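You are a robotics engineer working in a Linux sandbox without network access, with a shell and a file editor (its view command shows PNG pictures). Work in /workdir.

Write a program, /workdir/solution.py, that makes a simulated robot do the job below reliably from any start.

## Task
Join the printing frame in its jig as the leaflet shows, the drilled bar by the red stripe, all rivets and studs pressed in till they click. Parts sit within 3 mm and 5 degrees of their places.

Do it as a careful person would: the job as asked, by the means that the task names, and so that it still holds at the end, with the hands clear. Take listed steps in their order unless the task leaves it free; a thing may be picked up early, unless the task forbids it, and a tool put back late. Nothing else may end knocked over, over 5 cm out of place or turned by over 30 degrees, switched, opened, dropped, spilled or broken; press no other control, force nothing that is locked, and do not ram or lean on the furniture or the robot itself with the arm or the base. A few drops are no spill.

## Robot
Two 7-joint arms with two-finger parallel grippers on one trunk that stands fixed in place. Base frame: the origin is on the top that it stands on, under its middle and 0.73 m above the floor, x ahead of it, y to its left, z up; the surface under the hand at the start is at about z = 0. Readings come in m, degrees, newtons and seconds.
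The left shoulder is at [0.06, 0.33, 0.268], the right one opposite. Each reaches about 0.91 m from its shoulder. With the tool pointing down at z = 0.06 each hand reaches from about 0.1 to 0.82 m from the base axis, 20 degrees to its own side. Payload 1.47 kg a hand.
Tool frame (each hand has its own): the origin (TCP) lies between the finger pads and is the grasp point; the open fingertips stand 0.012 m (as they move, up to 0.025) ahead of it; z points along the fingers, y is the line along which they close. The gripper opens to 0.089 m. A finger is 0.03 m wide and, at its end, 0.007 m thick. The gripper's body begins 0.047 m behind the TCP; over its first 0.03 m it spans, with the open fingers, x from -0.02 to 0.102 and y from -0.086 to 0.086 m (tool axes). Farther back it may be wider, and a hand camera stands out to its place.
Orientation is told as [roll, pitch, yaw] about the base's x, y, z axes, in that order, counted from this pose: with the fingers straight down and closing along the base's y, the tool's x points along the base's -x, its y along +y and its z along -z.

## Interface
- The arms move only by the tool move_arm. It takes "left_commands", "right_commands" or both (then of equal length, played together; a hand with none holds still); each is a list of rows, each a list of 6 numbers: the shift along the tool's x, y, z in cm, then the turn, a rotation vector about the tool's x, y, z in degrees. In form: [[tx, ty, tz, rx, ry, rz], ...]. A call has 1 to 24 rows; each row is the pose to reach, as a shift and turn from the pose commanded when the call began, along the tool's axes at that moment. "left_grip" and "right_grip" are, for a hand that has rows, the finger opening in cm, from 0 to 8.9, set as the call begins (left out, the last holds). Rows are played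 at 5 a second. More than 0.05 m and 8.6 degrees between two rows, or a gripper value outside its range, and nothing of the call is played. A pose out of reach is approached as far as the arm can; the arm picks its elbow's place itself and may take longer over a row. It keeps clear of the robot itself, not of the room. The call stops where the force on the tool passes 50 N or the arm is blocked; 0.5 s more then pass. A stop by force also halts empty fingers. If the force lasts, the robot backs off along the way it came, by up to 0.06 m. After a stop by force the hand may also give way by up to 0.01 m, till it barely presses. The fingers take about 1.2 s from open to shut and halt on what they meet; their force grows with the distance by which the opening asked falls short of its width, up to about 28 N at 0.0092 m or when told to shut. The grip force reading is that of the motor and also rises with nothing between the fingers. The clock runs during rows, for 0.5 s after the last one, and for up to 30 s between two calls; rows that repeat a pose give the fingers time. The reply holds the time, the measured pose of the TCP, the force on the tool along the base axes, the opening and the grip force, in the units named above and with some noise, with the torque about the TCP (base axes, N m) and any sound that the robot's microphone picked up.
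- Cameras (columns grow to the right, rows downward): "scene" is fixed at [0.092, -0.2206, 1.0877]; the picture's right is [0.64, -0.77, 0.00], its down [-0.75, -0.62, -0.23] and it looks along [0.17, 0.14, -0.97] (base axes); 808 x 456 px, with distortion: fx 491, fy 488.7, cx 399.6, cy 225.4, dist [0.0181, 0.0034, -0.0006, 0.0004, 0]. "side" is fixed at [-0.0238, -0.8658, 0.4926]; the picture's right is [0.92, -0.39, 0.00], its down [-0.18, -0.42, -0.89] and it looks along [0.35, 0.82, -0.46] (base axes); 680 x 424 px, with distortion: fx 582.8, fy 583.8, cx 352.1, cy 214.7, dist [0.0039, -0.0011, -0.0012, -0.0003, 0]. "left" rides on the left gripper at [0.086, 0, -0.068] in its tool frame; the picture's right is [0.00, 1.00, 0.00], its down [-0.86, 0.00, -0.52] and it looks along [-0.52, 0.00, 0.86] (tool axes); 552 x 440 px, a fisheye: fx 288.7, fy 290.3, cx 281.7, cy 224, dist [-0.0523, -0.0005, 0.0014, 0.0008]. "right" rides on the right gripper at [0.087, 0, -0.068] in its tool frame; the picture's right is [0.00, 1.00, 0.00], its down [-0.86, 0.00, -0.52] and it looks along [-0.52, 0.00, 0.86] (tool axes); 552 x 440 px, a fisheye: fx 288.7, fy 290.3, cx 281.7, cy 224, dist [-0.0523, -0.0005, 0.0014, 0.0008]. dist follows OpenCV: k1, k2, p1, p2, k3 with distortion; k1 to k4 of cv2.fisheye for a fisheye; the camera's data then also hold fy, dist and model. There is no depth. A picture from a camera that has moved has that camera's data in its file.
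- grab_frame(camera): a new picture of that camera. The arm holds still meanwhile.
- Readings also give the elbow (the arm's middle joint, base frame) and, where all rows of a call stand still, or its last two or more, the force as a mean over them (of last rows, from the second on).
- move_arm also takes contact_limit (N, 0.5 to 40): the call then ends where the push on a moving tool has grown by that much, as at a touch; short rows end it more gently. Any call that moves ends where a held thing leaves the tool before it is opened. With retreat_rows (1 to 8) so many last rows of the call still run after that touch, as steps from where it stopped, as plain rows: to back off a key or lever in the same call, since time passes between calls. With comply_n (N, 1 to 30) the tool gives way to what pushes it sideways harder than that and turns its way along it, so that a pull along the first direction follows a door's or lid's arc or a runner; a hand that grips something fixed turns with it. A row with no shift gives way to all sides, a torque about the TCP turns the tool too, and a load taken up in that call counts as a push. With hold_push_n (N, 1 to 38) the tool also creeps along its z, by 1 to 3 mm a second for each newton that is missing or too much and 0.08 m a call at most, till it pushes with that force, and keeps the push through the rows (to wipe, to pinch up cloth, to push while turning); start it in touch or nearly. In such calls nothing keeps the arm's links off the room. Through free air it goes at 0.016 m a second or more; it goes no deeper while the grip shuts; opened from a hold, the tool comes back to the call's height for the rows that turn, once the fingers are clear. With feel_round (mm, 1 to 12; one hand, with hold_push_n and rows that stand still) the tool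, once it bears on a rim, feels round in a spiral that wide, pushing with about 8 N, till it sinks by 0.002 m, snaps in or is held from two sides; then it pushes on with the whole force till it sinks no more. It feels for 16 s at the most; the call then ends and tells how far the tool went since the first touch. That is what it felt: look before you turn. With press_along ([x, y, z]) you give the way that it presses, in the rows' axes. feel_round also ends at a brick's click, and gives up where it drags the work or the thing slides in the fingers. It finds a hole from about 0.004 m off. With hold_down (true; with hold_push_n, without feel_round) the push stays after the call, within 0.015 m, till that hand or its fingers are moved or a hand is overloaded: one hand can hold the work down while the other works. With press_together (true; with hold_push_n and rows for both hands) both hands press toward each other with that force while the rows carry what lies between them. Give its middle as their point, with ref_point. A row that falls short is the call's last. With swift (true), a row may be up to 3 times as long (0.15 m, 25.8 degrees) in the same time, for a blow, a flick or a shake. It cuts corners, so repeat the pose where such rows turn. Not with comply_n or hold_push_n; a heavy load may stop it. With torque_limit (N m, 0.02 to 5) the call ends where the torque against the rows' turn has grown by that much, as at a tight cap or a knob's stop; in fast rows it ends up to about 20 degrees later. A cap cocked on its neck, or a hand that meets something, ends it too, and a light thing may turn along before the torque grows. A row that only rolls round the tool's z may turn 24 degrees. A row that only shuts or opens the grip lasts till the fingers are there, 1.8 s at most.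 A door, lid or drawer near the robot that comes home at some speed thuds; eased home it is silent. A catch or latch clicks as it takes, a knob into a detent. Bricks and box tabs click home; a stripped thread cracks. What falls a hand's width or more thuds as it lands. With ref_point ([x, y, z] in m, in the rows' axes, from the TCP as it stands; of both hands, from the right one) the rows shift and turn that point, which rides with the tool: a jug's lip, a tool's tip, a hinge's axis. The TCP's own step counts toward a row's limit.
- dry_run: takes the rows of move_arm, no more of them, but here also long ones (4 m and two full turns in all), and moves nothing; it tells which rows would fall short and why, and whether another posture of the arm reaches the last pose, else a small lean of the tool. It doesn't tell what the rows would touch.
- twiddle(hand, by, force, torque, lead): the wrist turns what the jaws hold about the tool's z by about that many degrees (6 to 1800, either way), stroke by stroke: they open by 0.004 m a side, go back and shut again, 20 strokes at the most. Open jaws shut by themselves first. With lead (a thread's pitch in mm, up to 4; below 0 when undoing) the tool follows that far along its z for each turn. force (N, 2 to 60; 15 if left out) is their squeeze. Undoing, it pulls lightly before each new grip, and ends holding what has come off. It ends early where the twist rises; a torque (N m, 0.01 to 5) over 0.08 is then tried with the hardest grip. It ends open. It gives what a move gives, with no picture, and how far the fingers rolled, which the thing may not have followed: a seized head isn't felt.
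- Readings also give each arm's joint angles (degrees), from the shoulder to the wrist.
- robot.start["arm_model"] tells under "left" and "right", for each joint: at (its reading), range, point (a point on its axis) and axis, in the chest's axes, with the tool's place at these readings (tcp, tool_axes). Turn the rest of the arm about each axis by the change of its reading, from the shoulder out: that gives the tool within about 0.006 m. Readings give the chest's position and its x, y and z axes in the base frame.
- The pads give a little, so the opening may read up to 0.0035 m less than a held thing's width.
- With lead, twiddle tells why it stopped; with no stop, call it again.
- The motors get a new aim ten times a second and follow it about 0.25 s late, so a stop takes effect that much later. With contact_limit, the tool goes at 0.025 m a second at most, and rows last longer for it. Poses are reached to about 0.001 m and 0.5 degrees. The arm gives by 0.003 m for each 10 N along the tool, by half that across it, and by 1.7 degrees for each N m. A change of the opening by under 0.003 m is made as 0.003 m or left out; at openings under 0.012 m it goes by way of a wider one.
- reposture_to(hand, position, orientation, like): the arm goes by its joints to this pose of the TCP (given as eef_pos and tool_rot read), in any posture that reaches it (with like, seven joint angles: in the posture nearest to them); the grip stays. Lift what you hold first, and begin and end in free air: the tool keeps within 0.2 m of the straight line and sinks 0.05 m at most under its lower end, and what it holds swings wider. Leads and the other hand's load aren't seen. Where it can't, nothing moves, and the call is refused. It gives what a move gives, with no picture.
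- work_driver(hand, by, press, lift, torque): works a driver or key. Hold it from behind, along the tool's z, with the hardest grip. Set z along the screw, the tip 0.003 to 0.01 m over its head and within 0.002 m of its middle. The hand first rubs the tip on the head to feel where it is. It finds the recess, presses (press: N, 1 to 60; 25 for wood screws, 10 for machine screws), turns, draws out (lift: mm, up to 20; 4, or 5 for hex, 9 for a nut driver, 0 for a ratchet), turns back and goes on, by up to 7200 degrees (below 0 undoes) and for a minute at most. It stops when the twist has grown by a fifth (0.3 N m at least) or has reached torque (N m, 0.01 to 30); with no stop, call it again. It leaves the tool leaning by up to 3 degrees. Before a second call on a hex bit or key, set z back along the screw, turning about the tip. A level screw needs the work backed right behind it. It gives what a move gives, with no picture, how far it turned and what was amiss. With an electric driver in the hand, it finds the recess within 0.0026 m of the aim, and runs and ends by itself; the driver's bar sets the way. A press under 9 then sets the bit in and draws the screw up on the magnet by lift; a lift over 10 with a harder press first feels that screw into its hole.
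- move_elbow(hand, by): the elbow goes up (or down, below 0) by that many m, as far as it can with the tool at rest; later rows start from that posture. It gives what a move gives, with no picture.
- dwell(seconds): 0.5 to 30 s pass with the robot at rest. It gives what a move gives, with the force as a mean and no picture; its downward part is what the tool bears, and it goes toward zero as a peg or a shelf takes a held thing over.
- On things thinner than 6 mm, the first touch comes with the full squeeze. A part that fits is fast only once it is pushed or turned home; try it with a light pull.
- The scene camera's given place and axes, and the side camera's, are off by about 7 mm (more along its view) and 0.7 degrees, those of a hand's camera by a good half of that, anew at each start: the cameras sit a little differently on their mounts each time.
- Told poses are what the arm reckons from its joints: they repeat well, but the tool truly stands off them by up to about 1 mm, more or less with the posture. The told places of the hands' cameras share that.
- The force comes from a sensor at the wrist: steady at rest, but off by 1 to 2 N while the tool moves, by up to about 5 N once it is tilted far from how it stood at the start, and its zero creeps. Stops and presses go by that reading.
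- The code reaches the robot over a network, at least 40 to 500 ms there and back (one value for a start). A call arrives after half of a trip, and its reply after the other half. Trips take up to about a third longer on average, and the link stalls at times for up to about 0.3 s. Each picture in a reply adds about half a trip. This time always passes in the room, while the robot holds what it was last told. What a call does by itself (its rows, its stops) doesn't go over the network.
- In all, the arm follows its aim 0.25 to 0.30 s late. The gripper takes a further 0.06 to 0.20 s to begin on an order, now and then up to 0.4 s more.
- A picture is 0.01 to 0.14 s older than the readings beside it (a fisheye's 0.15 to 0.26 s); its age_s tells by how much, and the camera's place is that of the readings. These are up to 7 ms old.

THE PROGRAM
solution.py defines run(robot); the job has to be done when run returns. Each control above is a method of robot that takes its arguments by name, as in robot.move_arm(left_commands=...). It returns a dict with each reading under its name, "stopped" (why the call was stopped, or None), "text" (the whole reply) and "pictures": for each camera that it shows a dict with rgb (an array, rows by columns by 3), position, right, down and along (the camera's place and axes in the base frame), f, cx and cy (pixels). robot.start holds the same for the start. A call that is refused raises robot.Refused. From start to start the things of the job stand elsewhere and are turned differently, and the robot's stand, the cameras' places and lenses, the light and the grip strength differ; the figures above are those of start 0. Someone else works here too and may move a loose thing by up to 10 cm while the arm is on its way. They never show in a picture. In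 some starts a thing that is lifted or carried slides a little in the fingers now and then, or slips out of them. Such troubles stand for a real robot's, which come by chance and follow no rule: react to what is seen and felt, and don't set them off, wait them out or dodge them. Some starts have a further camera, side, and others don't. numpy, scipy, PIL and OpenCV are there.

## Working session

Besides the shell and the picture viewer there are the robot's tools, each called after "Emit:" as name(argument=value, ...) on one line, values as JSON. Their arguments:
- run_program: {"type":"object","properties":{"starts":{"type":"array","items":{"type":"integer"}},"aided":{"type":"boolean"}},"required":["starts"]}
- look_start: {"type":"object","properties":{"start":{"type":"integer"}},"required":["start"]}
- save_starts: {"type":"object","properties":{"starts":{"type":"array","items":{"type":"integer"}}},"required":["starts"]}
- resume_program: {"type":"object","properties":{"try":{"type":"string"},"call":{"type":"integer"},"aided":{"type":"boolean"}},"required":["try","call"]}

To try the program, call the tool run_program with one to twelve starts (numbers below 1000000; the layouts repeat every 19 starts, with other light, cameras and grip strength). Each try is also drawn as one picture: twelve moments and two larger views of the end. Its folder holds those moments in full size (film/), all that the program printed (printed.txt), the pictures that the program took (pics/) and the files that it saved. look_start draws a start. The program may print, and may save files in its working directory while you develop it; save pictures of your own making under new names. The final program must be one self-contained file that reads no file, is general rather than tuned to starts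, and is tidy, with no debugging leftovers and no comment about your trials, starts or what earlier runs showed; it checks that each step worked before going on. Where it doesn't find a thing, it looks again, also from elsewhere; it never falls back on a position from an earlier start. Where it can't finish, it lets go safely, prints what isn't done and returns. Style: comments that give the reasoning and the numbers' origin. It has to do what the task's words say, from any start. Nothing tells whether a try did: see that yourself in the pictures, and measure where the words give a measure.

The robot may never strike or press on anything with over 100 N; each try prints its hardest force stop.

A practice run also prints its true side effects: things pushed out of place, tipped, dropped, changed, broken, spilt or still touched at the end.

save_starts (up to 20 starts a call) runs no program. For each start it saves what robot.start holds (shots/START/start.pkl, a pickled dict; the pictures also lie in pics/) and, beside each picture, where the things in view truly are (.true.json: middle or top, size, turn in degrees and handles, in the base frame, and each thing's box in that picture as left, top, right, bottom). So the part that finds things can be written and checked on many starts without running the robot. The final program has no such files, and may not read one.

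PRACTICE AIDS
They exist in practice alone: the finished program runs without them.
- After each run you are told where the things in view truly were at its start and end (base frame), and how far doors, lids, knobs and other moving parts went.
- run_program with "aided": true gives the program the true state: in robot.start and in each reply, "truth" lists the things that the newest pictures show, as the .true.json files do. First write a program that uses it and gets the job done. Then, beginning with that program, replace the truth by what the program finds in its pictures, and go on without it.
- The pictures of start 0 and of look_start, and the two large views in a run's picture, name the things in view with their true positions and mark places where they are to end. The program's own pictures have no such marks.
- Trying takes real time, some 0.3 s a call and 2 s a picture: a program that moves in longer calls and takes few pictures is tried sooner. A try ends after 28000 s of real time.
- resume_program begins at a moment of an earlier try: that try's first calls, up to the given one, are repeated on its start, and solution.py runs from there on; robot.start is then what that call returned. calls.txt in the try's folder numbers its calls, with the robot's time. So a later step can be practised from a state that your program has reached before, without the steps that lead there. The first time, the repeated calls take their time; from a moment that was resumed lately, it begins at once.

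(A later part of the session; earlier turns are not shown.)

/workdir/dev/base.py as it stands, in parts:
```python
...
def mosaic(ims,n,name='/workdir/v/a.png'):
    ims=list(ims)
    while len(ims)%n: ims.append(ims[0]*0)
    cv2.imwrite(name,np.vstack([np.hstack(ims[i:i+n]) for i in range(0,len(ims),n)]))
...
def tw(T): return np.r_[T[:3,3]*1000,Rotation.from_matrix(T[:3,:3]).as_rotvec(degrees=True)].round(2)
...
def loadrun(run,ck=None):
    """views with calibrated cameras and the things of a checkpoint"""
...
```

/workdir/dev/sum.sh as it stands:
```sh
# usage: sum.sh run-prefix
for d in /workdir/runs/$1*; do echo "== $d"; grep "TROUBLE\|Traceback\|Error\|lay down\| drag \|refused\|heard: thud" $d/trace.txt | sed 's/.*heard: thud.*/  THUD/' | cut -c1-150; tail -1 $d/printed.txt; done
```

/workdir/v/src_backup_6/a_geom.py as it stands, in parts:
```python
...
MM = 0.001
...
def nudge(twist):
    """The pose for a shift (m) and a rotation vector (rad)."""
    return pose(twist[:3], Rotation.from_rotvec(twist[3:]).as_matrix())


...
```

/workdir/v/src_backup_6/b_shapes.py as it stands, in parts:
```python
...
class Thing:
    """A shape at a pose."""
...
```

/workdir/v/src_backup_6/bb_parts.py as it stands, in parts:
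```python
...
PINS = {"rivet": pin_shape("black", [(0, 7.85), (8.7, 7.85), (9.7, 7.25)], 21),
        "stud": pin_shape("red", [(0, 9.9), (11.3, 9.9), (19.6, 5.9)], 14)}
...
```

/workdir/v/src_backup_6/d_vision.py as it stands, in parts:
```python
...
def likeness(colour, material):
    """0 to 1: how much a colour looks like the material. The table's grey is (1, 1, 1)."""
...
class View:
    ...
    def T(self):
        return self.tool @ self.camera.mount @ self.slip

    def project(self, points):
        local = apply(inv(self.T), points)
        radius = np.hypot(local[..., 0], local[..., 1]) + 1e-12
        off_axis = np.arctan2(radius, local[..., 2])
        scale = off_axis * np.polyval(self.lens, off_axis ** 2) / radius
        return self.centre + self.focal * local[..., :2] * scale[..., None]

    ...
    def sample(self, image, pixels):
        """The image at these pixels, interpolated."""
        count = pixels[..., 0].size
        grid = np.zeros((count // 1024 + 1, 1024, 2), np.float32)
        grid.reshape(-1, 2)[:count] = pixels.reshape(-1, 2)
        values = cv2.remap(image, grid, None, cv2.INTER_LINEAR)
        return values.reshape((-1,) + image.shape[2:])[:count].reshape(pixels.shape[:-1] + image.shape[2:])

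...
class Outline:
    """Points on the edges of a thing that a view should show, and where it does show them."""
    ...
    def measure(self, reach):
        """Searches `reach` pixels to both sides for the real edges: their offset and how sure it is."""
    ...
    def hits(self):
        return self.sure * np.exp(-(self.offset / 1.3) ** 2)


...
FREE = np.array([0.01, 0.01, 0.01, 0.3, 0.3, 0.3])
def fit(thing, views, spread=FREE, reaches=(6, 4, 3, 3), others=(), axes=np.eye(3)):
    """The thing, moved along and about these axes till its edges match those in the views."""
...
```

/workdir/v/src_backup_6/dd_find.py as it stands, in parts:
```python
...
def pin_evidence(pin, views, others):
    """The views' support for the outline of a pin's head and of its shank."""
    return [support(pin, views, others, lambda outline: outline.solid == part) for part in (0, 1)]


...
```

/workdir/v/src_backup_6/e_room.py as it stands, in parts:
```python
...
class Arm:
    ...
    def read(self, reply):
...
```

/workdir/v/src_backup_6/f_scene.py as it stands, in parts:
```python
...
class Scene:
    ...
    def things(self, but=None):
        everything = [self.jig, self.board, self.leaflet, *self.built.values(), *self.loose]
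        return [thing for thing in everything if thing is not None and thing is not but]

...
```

```bash
cd /workdir; sh dev/sum.sh 018 | grep -v "isn't where it was" | head -60; grep "^  #" runs/018_start54/trace.txt | grep -v "built" | sed -n '/===== fourth rivet 1/,$p' | head -70 | cut -c1-220; grep " survey " runs/018_start54/trace.txt | head -5 | cut -c1-600
```

```text
== /workdir/runs/018_start54
Not done: fourth rivet, first stud, second stud
== /workdir/runs/018_start55
  [refused reposture_to: it found no way there; nothing moved]
  # 261 lay down [550.0, -450.0, 7.6] [ 0.98 -0.   -0.21] fall 0.0 tool [ 0.05  0.   -1.  ]
  # 343 lay down [550.0, -450.0, 7.7] [ 0.49  0.85 -0.21] fall 0.0 tool [ 0.02 -0.01 -1.  ]
The frame is joined.
== /workdir/runs/018_start56
  [refused reposture_to: it found no way there; nothing moved]
  # 268 lay down [490.0, -330.0, 7.7] [ 0.49  0.85 -0.21] fall 0.0 tool [-0.07 -0.08 -0.99]
  [refused reposture_to: it found no way there; nothing moved]
  [refused reposture_to: it found no way there; nothing moved]
  [refused reposture_to: it found no way there; nothing moved]
  [refused reposture_to: it found no way there; nothing moved]
  # 337 lay down [340.0, -480.0, 7.8] [ 0.98  0.   -0.21] fall 0.1 tool [ 0.03  0.02 -1.  ]
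  [refused reposture_to: it found no way there; nothing moved]
  THUD
  # 364 TROUBLE the rivet has slipped out of the fingers
The frame is joined.
== /workdir/runs/018_start57
  # 221 lay down [550.0, -300.0, 7.7] [-0.49  0.85 -0.21] fall 0.0 tool [ 0.01  0.02 -1.  ]
  [refused reposture_to: it found no way there; nothing moved]
  # 337 lay down [550.0, -450.0, 11.6] [-0.49 -0.85 -0.21] fall 4.0 tool [ 0.12  0.17 -0.98]
The frame is joined.
== /workdir/runs/018_start58
  # 301 lay down [550.0, -330.0, 7.7] [-0.49  0.85 -0.21] fall 0.0 tool [ 0.03 -0.01 -1.  ]
  # 330 lay down [640.0, -390.0, 7.6] [ 0.98  0.   -0.21] fall 0.0 tool [ 0.   -0.02 -1.  ]
  [refused reposture_to: it found no way there; nothing moved]
The frame is joined.
== /workdir/runs/018_start59
  [refused reposture_to: it found no way there; nothing moved]
  [refused reposture_to: it found no way there; nothing moved]
  [refused reposture_to: it found no way there; nothing moved]
  [refused reposture_to: it found no way there; nothing moved]
  # 238 TROUBLE the second rivet doesn't seem to stand in its hole
  [refused reposture_to: it found no way there; nothing moved]
  # 318 lay down [640.0, -450.0, 7.6] [ 0.49 -0.85 -0.21] fall 0.0 tool [ 0.02  0.01 -1.  ]
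The frame is joined.
== /workdir/runs/018_start60
  [refused reposture_to: it found no way there; nothing moved]
  [refused reposture_to: it found no way there; nothing moved]
The frame is joined.
== /workdir/runs/018_start61
  [refused reposture_to: it found no way there; nothing moved]
  [refused reposture_to: it found no way there; nothing moved]
  # 252 lay down [580.0, -360.0, 7.7] [ 0.49  0.85 -0.21] fall 0.0 tool [ 0.02  0.03 -1.  ]
The frame is joined.
== /workdir/runs/018_start62
  [refused reposture_to: it found no way there; nothing moved]
  # 264 lay down [430.0, -420.0, 7.7] [ 0.49  0.85 -0.21] fall 0.0 tool [ 0.03  0.05 -1.  ]
  # 331 lay down [370.0, -450.0, 8.7] [-0.98  0.   -0.21] fall 1.0 tool [-0.05  0.02 -1.  ]
The frame is joined.
== /workdir/runs/018_start63
  # 300 lay down [610.0, -450.0, 7.7] [-0.49 -0.85 -0.21] fall 0.0 tool [ 0.01 -0.01 -1.  ]
The frame is joined.
== /workdir/runs/018_start64
  # 192 TROUBLE the first rivet doesn't seem to stand in its hole
  [refused reposture_to: it found no way there; nothing moved]
The frame is joined.
== /workdir/runs/018_start65
  # 283 ===== fourth rivet 1 t=537
  # 292 board [-0.6, -0.0, -0.0, -0.0, 0.4, -0.0] support 0.84
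  # 292   pin [318.6, -280.7, 17.1] [ 0.81 -0.51  0.29] [0.55 0.2 ] [318.5, -280.8, 16.9] [ 0.82 -0.56 -0.07]
  # 292   pin [318.6, -280.7, 17.1] [ 0.81 -0.51  0.29] [0.55 0.19] [318.6, -280.8, 16.9] [ 0.82 -0.56 -0.07]
  # 292   pin [316.9, -280.6, 16.1] [ 0.26 -0.57 -0.78] [0.41 0.15] [316.8, -280.5, 14.7] [ 0.29 -0.52 -0.8 ]
  # 292   pin [316.9, -280.6, 16.1] [ 0.26 -0.57 -0.78] [0.42 0.14] [316.7, -280.6, 14.7] [ 0.3  -0.54 -0.79]
  # 292   pin [314.8, -276.6, 16.0] [-0.56  0.23 -0.79] [0.26 0.08] [314.3, -276.5, 14.8] [-0.48  0.35 -0.8 ]
  # 292   pin [314.8, -276.6, 16.0] [-0.56  0.23 -0.79] [0.32 0.11] [312.0, -276.9, 13.4] [-0.55  0.28 -0.79]
  # 292   pin [316.7, -277.9, 18.9] [ 0.21 -0.04  0.98] [0.29 0.06] [316.1, -278.0, 19.7] [0.29 0.05 0.96]
  # 292   pin [316.7, -277.9, 18.9] [ 0.21 -0.04  0.98] [0.25 0.23] [316.2, -278.5, 18.8] [0.39 0.02 0.92]
  # 292   pin [317.9, -280.1, 17.1] [ 0.86 -0.48 -0.18] [0.53 0.2 ] [318.1, -280.8, 16.4] [ 0.79 -0.59 -0.18]
  # 292   pin [317.9, -280.1, 17.1] [ 0.86 -0.48 -0.18] [0.52 0.2 ] [318.1, -280.8, 16.4] [ 0.79 -0.59 -0.17]
  # 292   pin [316.8, -279.2, 19.4] [ 0.23 -0.69  0.69] [0.38 0.01] [315.9, -281.5, 20.9] [ 0.16 -0.68  0.71]
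  # 292   pin [316.8, -279.2, 19.4] [ 0.23 -0.69  0.69] [0.41 0.02] [315.3, -281.2, 20.9] [ 0.04 -0.66  0.75]
  # 292   pin [309.2, -278.1, 9.8] [-0.89 -0.08 -0.45] [0.42 0.  ] [311.5, -278.6, 14.1] [-0.76 -0.05 -0.64]
  # 292   pin [309.2, -278.1, 9.8] [-0.89 -0.08 -0.45] [0.43 0.  ] [311.5, -278.6, 14.2] [-0.77 -0.05 -0.64]
  # 292   pin [315.2, -279.6, 15.9] [-0.49 -0.77 -0.41] [0.4  0.01] [312.9, -281.6, 17.0] [-0.65 -0.73 -0.22]
  # 292   pin [315.2, -279.6, 15.9] [-0.49 -0.77 -0.41] [0.38 0.02] [312.7, -281.4, 17.3] [-0.67 -0.69 -0.27]
  # 292   pin [314.3, -278.6, 14.9] [ 0.13 -0.97 -0.22] [0.12 0.01] [314.9, -278.8, 15.0] [ 0.2  -0.95 -0.23]
  # 292   pin [314.3, -278.6, 14.9] [ 0.13 -0.97 -0.22] [0.31 0.04] [316.3, -280.6, 15.1] [ 0.29 -0.74 -0.61]
  # 292 TROUBLE a rivet isn't where it was
  # 292 ===== fourth rivet 2 t=551
  # 313   pin [314.9, -277.2, 17.6] [-0.34  0.31 -0.89] [0.5  0.01] [314.4, -277.5, 12.8] [-0.11  0.26 -0.96]
  # 313   pin [314.9, -277.2, 17.6] [-0.34  0.31 -0.89] [0.5  0.01] [314.4, -277.4, 12.9] [-0.11  0.28 -0.95]
  # 313   pin [318.2, -279.4, 17.8] [ 0.72 -0.54 -0.43] [0.62 0.31] [318.0, -281.1, 16.2] [ 0.77 -0.6  -0.23]
  # 313   pin [318.2, -279.4, 17.8] [ 0.72 -0.54 -0.43] [0.64 0.29] [318.1, -281.2, 16.3] [ 0.79 -0.59 -0.19]
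  # 313   pin [316.5, -278.0, 20.6] [0.37 0.14 0.92] [0.41 0.21] [316.3, -277.6, 20.3] [0.42 0.27 0.86]
  # 313   pin [316.5, -278.0, 20.6] [0.37 0.14 0.92] [0.41 0.22] [316.8, -278.0, 19.8] [0.39 0.29 0.87]
  # 313   pin [316.8, -279.1, 17.6] [ 0.04 -0.48 -0.88] [0.47 0.  ] [314.8, -280.2, 12.7] [ 0.05 -0.36 -0.93]
  # 313   pin [316.8, -279.1, 17.6] [ 0.04 -0.48 -0.88] [0.46 0.  ] [314.8, -280.2, 12.6] [ 0.02 -0.36 -0.93]
  # 313   pin [315.8, -280.4, 16.2] [-0.57 -0.33 -0.76] [0.51 0.  ] [312.7, -280.8, 13.5] [-0.55 -0.44 -0.71]
  # 313   pin [315.8, -280.4, 16.2] [-0.57 -0.33 -0.76] [0.5 0. ] [312.6, -280.8, 13.7] [-0.52 -0.48 -0.71]
  # 313   pin [318.6, -281.5, 15.1] [ 0.81 -0.55  0.22] [0.63 0.29] [318.1, -281.2, 16.2] [ 0.79 -0.59 -0.17]
  # 313   pin [318.6, -281.5, 15.1] [ 0.81 -0.55  0.22] [0.64 0.29] [318.1, -281.1, 16.2] [ 0.79 -0.59 -0.17]
  # 313   pin [316.9, -278.0, 22.6] [-0.35  0.14  0.93] [0.47 0.12] [314.1, -277.8, 20.1] [-0.2   0.18  0.96]
  # 313   pin [316.9, -278.0, 22.6] [-0.35  0.14  0.93] [0.45 0.13] [315.3, -277.4, 21.2] [0.12 0.19 0.98]
  # 313   pin [316.9, -279.4, 22.2] [ 0.06 -0.53  0.84] [0.49 0.09] [315.7, -280.6, 20.8] [ 0.16 -0.38  0.91]
  # 313   pin [316.9, -279.4, 22.2] [ 0.06 -0.53  0.84] [0.5  0.09] [315.7, -280.6, 20.7] [ 0.16 -0.39  0.91]
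  # 313   pin [233.0, -87.0, 13.1] [-0.32  0.75 -0.58] [0.03 0.  ] [232.6, -88.4, 12.7] [-0.29  0.79 -0.55]
  # 313   pin [233.0, -87.0, 13.1] [-0.32  0.75 -0.58] [0.2 0. ] [237.3, -87.1, 10.0] [-0.42  0.76 -0.5 ]
  # 313   pin [233.0, -95.0, 13.1] [-0.32  0.75 -0.58] [0.1 0. ] [235.3, -96.2, 11.9] [-0.48  0.75 -0.46]
  # 313   pin [233.0, -95.0, 13.1] [-0.32  0.75 -0.58] [0.1 0. ] [235.3, -96.0, 11.7] [-0.44  0.76 -0.48]
  # 313   pin [246.1, -142.6, 20.3] [0.31 0.42 0.86] [0.2 0. ] [244.7, -141.5, 20.3] [0.36 0.35 0.87]
  # 313   pin [246.1, -142.6, 20.3] [0.31 0.42 0.86] [0.17 0.  ] [245.2, -141.7, 20.5] [0.42 0.33 0.84]
  # 313   pin [239.7, -143.7, 16.6] [-0.97  0.2   0.12] [0.21 0.  ] [238.1, -142.6, 16.8] [-0.94  0.29  0.16]
  # 313   pin [239.7, -143.7, 16.6] [-0.97  0.2   0.12] [0.12 0.  ] [240.1, -144.3, 14.8] [-0.93  0.14  0.35]
  # 313   pin [242.5, -146.7, 20.0] [-0.43 -0.41  0.81] [0.19 0.04] [241.4, -146.0, 19.9] [-0.4  -0.6   0.69]
  # 313   pin [242.5, -146.7, 20.0] [-0.43 -0.41  0.81] [0.2  0.07] [243.8, -145.9, 20.3] [-0.15 -0.61  0.78]
  # 313   pin [243.1, -140.0, 15.1] [-0.3   0.94 -0.17] [0.2 0. ] [241.4, -139.4, 15.2] [-0.44  0.87 -0.23]
  # 313   pin [243.1, -140.0, 15.1] [-0.3   0.94 -0.17] [0.21 0.  ] [241.7, -139.4, 15.3] [-0.42  0.88 -0.22]
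  # 313   pin [233.5, -97.4, 22.8] [-0.23 -0.14  0.96] [0.04 0.05] [234.1, -98.2, 23.2] [-0.05  0.04  1.  ]
  # 313   pin [233.5, -97.4, 22.8] [-0.23 -0.14  0.96] [0.03 0.05] [233.5, -97.8, 23.5] [-0.03  0.02  1.  ]
  # 313   pin [233.0, -67.0, 13.1] [-0.32  0.75 -0.58] [0.04 0.  ] [233.0, -66.6, 13.3] [-0.31  0.75 -0.58]
  # 313   pin [233.0, -67.0, 13.1] [-0.32  0.75 -0.58] [0.12 0.  ] [229.7, -67.2, 14.1] [-0.16  0.79 -0.6 ]
  # 313 survey [ 0.32 -0.28  0.02] [('stud', [417.5, -402.4, 33.0, -0.0, -0.0, 0.0]), ('stud', [432.1, -343.9, 33.0, -0.0, -0.0, 0.0]), ('rivet', [318.0, -281.1, 16.2, 39.3, -83.3, -104.0])]
  # 322 board [-0.5, -0.1, -0.2, 0.0, 0.1, -0.1] support 0.85
  # 322   pin [318.0, -281.1, 16.2] [ 0.77 -0.6  -0.23] [0.53 0.14] [318.2, -281.0, 16.9] [ 0.79 -0.58 -0.21]
  # 322   pin [318.0, -281.1, 16.2] [ 0.77 -0.6  -0.23] [0.53 0.14] [318.2, -281.0, 16.9] [ 0.79 -0.58 -0.21]
  # 322   pin [317.3, -279.6, 15.8] [ 0.46 -0.29 -0.84] [0.4  0.06] [316.4, -278.8, 13.5] [ 0.36 -0.08 -0.93]
  # 322   pin [317.3, -279.6, 15.8] [ 0.46 -0.29 -0.84] [0.41 0.08] [316.3, -278.3, 13.3] [ 0.39  0.02 -0.92]
  # 322   pin [313.7, -278.7, 15.9] [-0.27 -0.51 -0.82] [0.37 0.  ] [314.4, -279.9, 13.5] [-0.14 -0.4  -0.91]
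  # 322   pin [313.7, -278.7, 15.9] [-0.27 -0.51 -0.82] [0.38 0.  ] [314.6, -279.9, 13.4] [-0.11 -0.36 -0.93]
  # 322   pin [320.1, -281.8, 16.6] [ 0.62 -0.73 -0.28] [0.51 0.14] [318.2, -281.0, 16.8] [ 0.78 -0.58 -0.21]
  # 322   pin [320.1, -281.8, 16.6] [ 0.62 -0.73 -0.28] [0.53 0.14] [318.2, -281.0, 16.9] [ 0.79 -0.58 -0.21]
  # 322   pin [318.2, -279.5, 19.9] [ 0.63 -0.67  0.38] [0.36 0.11] [318.1, -281.1, 18.4] [ 0.71 -0.63  0.31]
  # 322   pin [318.2, -279.5, 19.9] [ 0.63 -0.67  0.38] [0.36 0.11] [318.1, -281.2, 18.3] [ 0.73 -0.63  0.26]
  # 322   pin [319.0, -279.4, 22.4] [ 0.4  -0.25  0.88] [0.33 0.11] [317.0, -279.6, 21.6] [ 0.35 -0.3   0.89]
  # 322   pin [319.0, -279.4, 22.4] [ 0.4  -0.25  0.88] [0.32 0.12] [316.7, -279.6, 21.5] [ 0.36 -0.29  0.88]
  # 322   pin [316.0, -284.8, 16.4] [-0.2  -0.93 -0.31] [0.23 0.  ] [314.9, -283.7, 16.5] [-0.19 -0.96 -0.2 ]
  # 322   pin [316.0, -284.8, 16.4] [-0.2  -0.93 -0.31] [0.36 0.  ] [313.8, -282.3, 17.5] [-0.23 -0.97 -0.13]
  # 48 survey [0.32 0.28 0.02] [('plain bar', [271.7, 226.9, 20.2, 0.3, 0.5, 169.2]), ('short bar', [282.4, 284.1, 20.2, 0.2, -0.1, 169.3]), ('drilled bar', [293.3, 341.3, 20.3, 0.2, -0.1, 169.3]), ('short bar', [356.9, 412.9, 20.2, 0.0, -0.5, 148.2])]
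  # 163 survey [ 0.33 -0.34  0.02] [('stud', [417.4, -402.2, 33.0, 0.0, -0.0, -0.0]), ('rivet', [354.3, -386.2, 33.0, -0.0, -0.0, 0.0]), ('stud', [432.3, -343.9, 33.0, -0.0, -0.0, -0.0]), ('rivet', [339.5, -200.9, 7.7, -11.5, -109.2, -129.4]), ('rivet', [288.2, -434.7, 8.4, -16.1, 92.8, -114.4]), ('rivet', [318.6, -280.7, 17.1, 60.8, -107.4, -80.2]), ('rivet', [287.4, -423.4, 7.9, 21.0, -115.5, -113.5])]
  # 313 survey [ 0.32 -0.28  0.02] [('stud', [417.5, -402.4, 33.0, -0.0, -0.0, 0.0]), ('stud', [432.1, -343.9, 33.0, -0.0, -0.0, 0.0]), ('rivet', [318.0, -281.1, 16.2, 39.3, -83.3, -104.0])]
  # 343 survey [ 0.32 -0.28  0.02] [('stud', [417.3, -402.3, 33.0, -0.0, -0.0, 0.0]), ('stud', [432.1, -344.1, 33.0, -0.0, 0.0, 0.0]), ('rivet', [318.2, -281.2, 16.8, 33.7, -84.8, -97.0])]
  # 373 survey [ 0.32 -0.28  0.02] [('stud', [417.4, -402.4, 33.0, -0.0, -0.0, 0.0]), ('stud', [432.3, -344.1, 33.0, -0.0, -0.0, -0.0]), ('rivet', [318.1, -280.8, 16.1, 39.3, -84.8, -101.6])]
```

```bash
cd /workdir; grep "picture" runs/018_start54/trace.txt | awk '{print $1,$3}' | tr -d '[' | awk '$1>283 && $1<330' | tr '\n' ';'; cat > dev/t54.py <<'EOF'
exec(open('dev/base.py').read())
st,V,sc=loadrun('018_start54',292)
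vs=[v for v in V if 283<v.n<=292]+[v for v in V if 301<v.n<=313][-4:]+[v for v in V if 313<v.n<=322]
pin=Thing('rivet',PINS['rivet'],nudge(np.r_[np.array([318.2,-281.0,16.8])*MM,np.radians([39.3,-83.3,-104.0])]))
pin=fit(pin,vs,FREE*[.3,.3,.3,1,1,1],(4,3,3),sc.things())
print(tw(pin.T),-pin.T[:3,2]); ims=[]
for v in vs:
    print(v.n,np.round(pin_evidence(pin,[v],sc.things()),2))
    k=4 if np.linalg.norm(v.T[:3,3]-pin.position)<0.25 else 7
    im=np.clip(v.colour[:,:,::-1]**0.7*220,0,255).astype(np.uint8); im=cv2.resize(im,None,fx=k,fy=k,interpolation=cv2.INTER_CUBIC)
    raw=im.copy()
    o=Outline(v,pin,sc.things()).measure(3)
    for p,h in zip(o.pixel,o.hits()): cv2.circle(im,tuple(np.round(((p+0.5)*k-0.5)*16).astype(int)),24,(0,255,0) if h>0.4 else (255,0,255),-1,cv2.LINE_AA,4)
    c=(v.project(pin.position)+0.5)*k; ims.append(cv2.getRectSubPix(im,(300,300),(float(c[0]),float(c[1]))))
mosaic(ims,4)
EOF
python dev/t54.py
```

```text
286 58;289 59;292 60;295 61;298 62;301 63;304 64;307 65;310 66;313 67;316 68;319 69;322 70;325 71;328 72;[ 318.17 -280.99   16.63   40.84  -84.49 -101.39] [ 0.7865 -0.586  -0.1949]
286 [0.55 0.28]
289 [0.21 0.01]
292 [0.56 0.2 ]
304 [0.45 0.09]
307 [0.43 0.23]
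310 [0.54 0.08]
313 [0.54 0.35]
316 [0.49 0.21]
319 [0.44 0.01]
322 [0.37 0.16]
```

View /workdir/v/a.png

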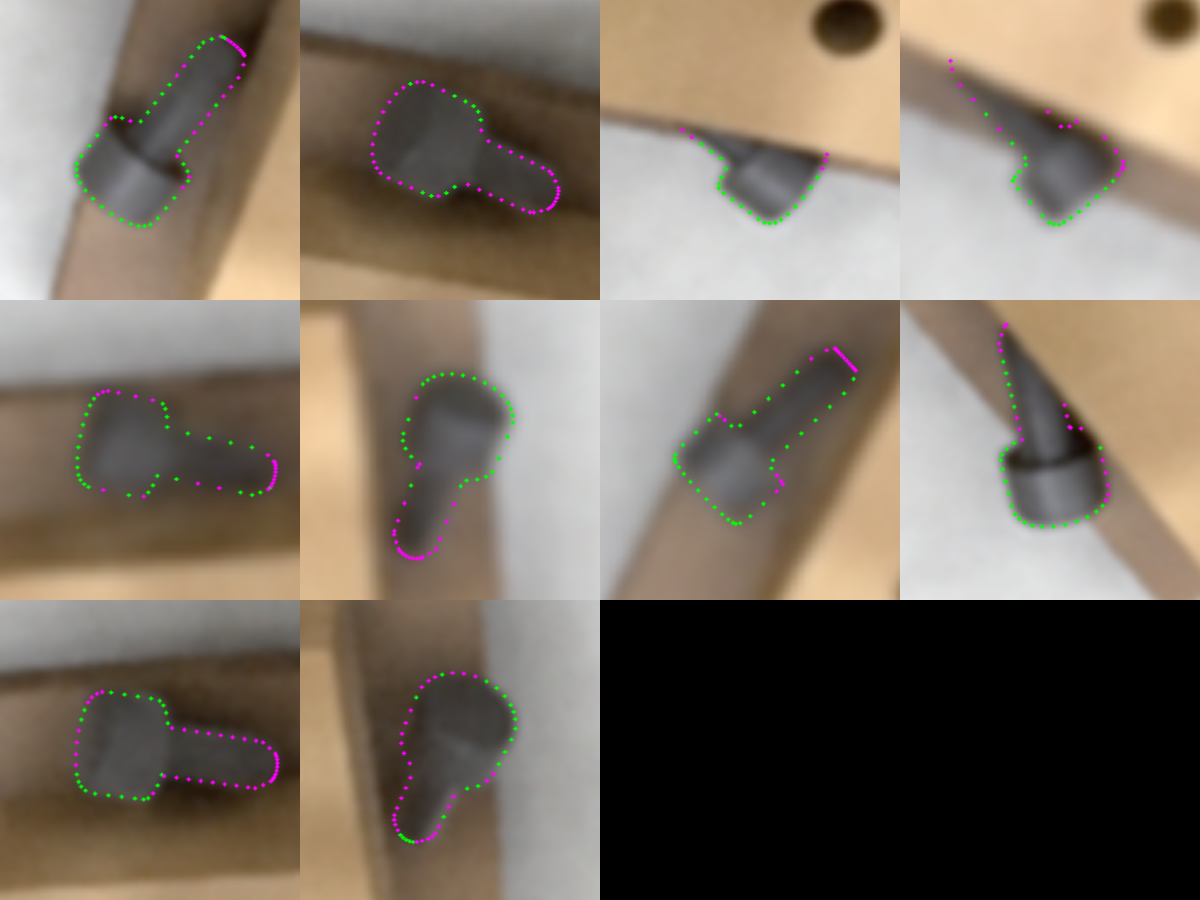

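```bash
cd /workdir; cat >> dev/t54.py <<'EOF'
for v in (vs[1],vs[8]):
    o=Outline(v,pin,sc.things()).measure(3); idx=np.flatnonzero(o.solid==1); idx=idx[np.argsort(o.local[idx,2])][[-3,-4,-9,-10]]
    for i in idx:
        s=np.arange(-4,5.1,1); c=v.sample(v.colour,o.pixel[i]+s[:,None]*o.normal[i])
        print('off %.1f sure %.2f'%(o.offset[i],o.sure[i])); print('  light',c.mean(1).round(2)); print('  blue ',((c[:,2]+.01)/(c[:,0]+.01)).round(2)); print('  black',likeness(c,'black').round(2))
print(vs[0].camera.grey)
EOF
python dev/t54.py | tail -34
```

```text
322 [0.37 0.16]
off -2.2 sure 0.03
  light [0.15 0.15 0.16 0.16 0.16 0.12 0.09 0.07 0.07 0.08]
  blue  [0.83 0.82 0.84 0.85 0.8  0.69 0.52 0.39 0.34 0.32]
  black [0.41 0.39 0.45 0.51 0.3  0.29 0.56 0.6  0.6  0.6 ]
off -2.8 sure 0.00
  light [0.14 0.13 0.13 0.12 0.09 0.06 0.05 0.05 0.07 0.08]
  blue  [0.8  0.79 0.77 0.72 0.58 0.4  0.28 0.29 0.33 0.34]
  black [0.3  0.23 0.23 0.32 0.52 0.6  0.6  0.6  0.6  0.59]
off -2.0 sure 0.27
  light [0.14 0.15 0.16 0.18 0.17 0.14 0.1  0.08 0.09 0.1 ]
  blue  [0.84 0.85 0.86 0.85 0.79 0.68 0.52 0.4  0.38 0.39]
  black [0.47 0.53 0.57 0.52 0.25 0.17 0.46 0.59 0.56 0.48]
off -2.4 sure 0.04
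  light [0.15 0.15 0.16 0.15 0.13 0.11 0.09 0.08 0.09 0.09]
  blue  [0.8  0.76 0.72 0.67 0.56 0.45 0.36 0.31 0.27 0.26]
  black [0.3  0.1  0.03 0.05 0.19 0.39 0.52 0.56 0.56 0.51]
off -2.3 sure 0.00
  light [0.16 0.16 0.16 0.16 0.14 0.12 0.09 0.07 0.08 0.08]
  blue  [0.86 0.86 0.88 0.87 0.81 0.7  0.56 0.44 0.4  0.38]
  black [0.57 0.59 0.65 0.6  0.33 0.33 0.55 0.6  0.6  0.57]
off -2.5 sure 0.00
  light [0.14 0.13 0.13 0.12 0.1  0.07 0.05 0.06 0.07 0.08]
  blue  [0.87 0.84 0.79 0.75 0.68 0.55 0.46 0.43 0.37 0.35]
  black [0.6  0.49 0.26 0.31 0.47 0.6  0.6  0.6  0.6  0.6 ]
off -1.6 sure 0.04
  light [0.16 0.16 0.16 0.16 0.16 0.13 0.1  0.08 0.08 0.09]
  blue  [0.89 0.87 0.84 0.83 0.8  0.71 0.57 0.44 0.41 0.42]
  black [0.7  0.6  0.48 0.43 0.3  0.21 0.47 0.6  0.6  0.54]
off -2.8 sure 0.00
  light [0.15 0.15 0.15 0.13 0.11 0.08 0.05 0.05 0.06 0.08]
  blue  [0.79 0.77 0.74 0.68 0.58 0.41 0.27 0.22 0.26 0.34]
  black [0.26 0.14 0.11 0.21 0.4  0.6  0.6  0.6  0.6  0.6 ]
[149.6512 136.0931 119.1857]
```

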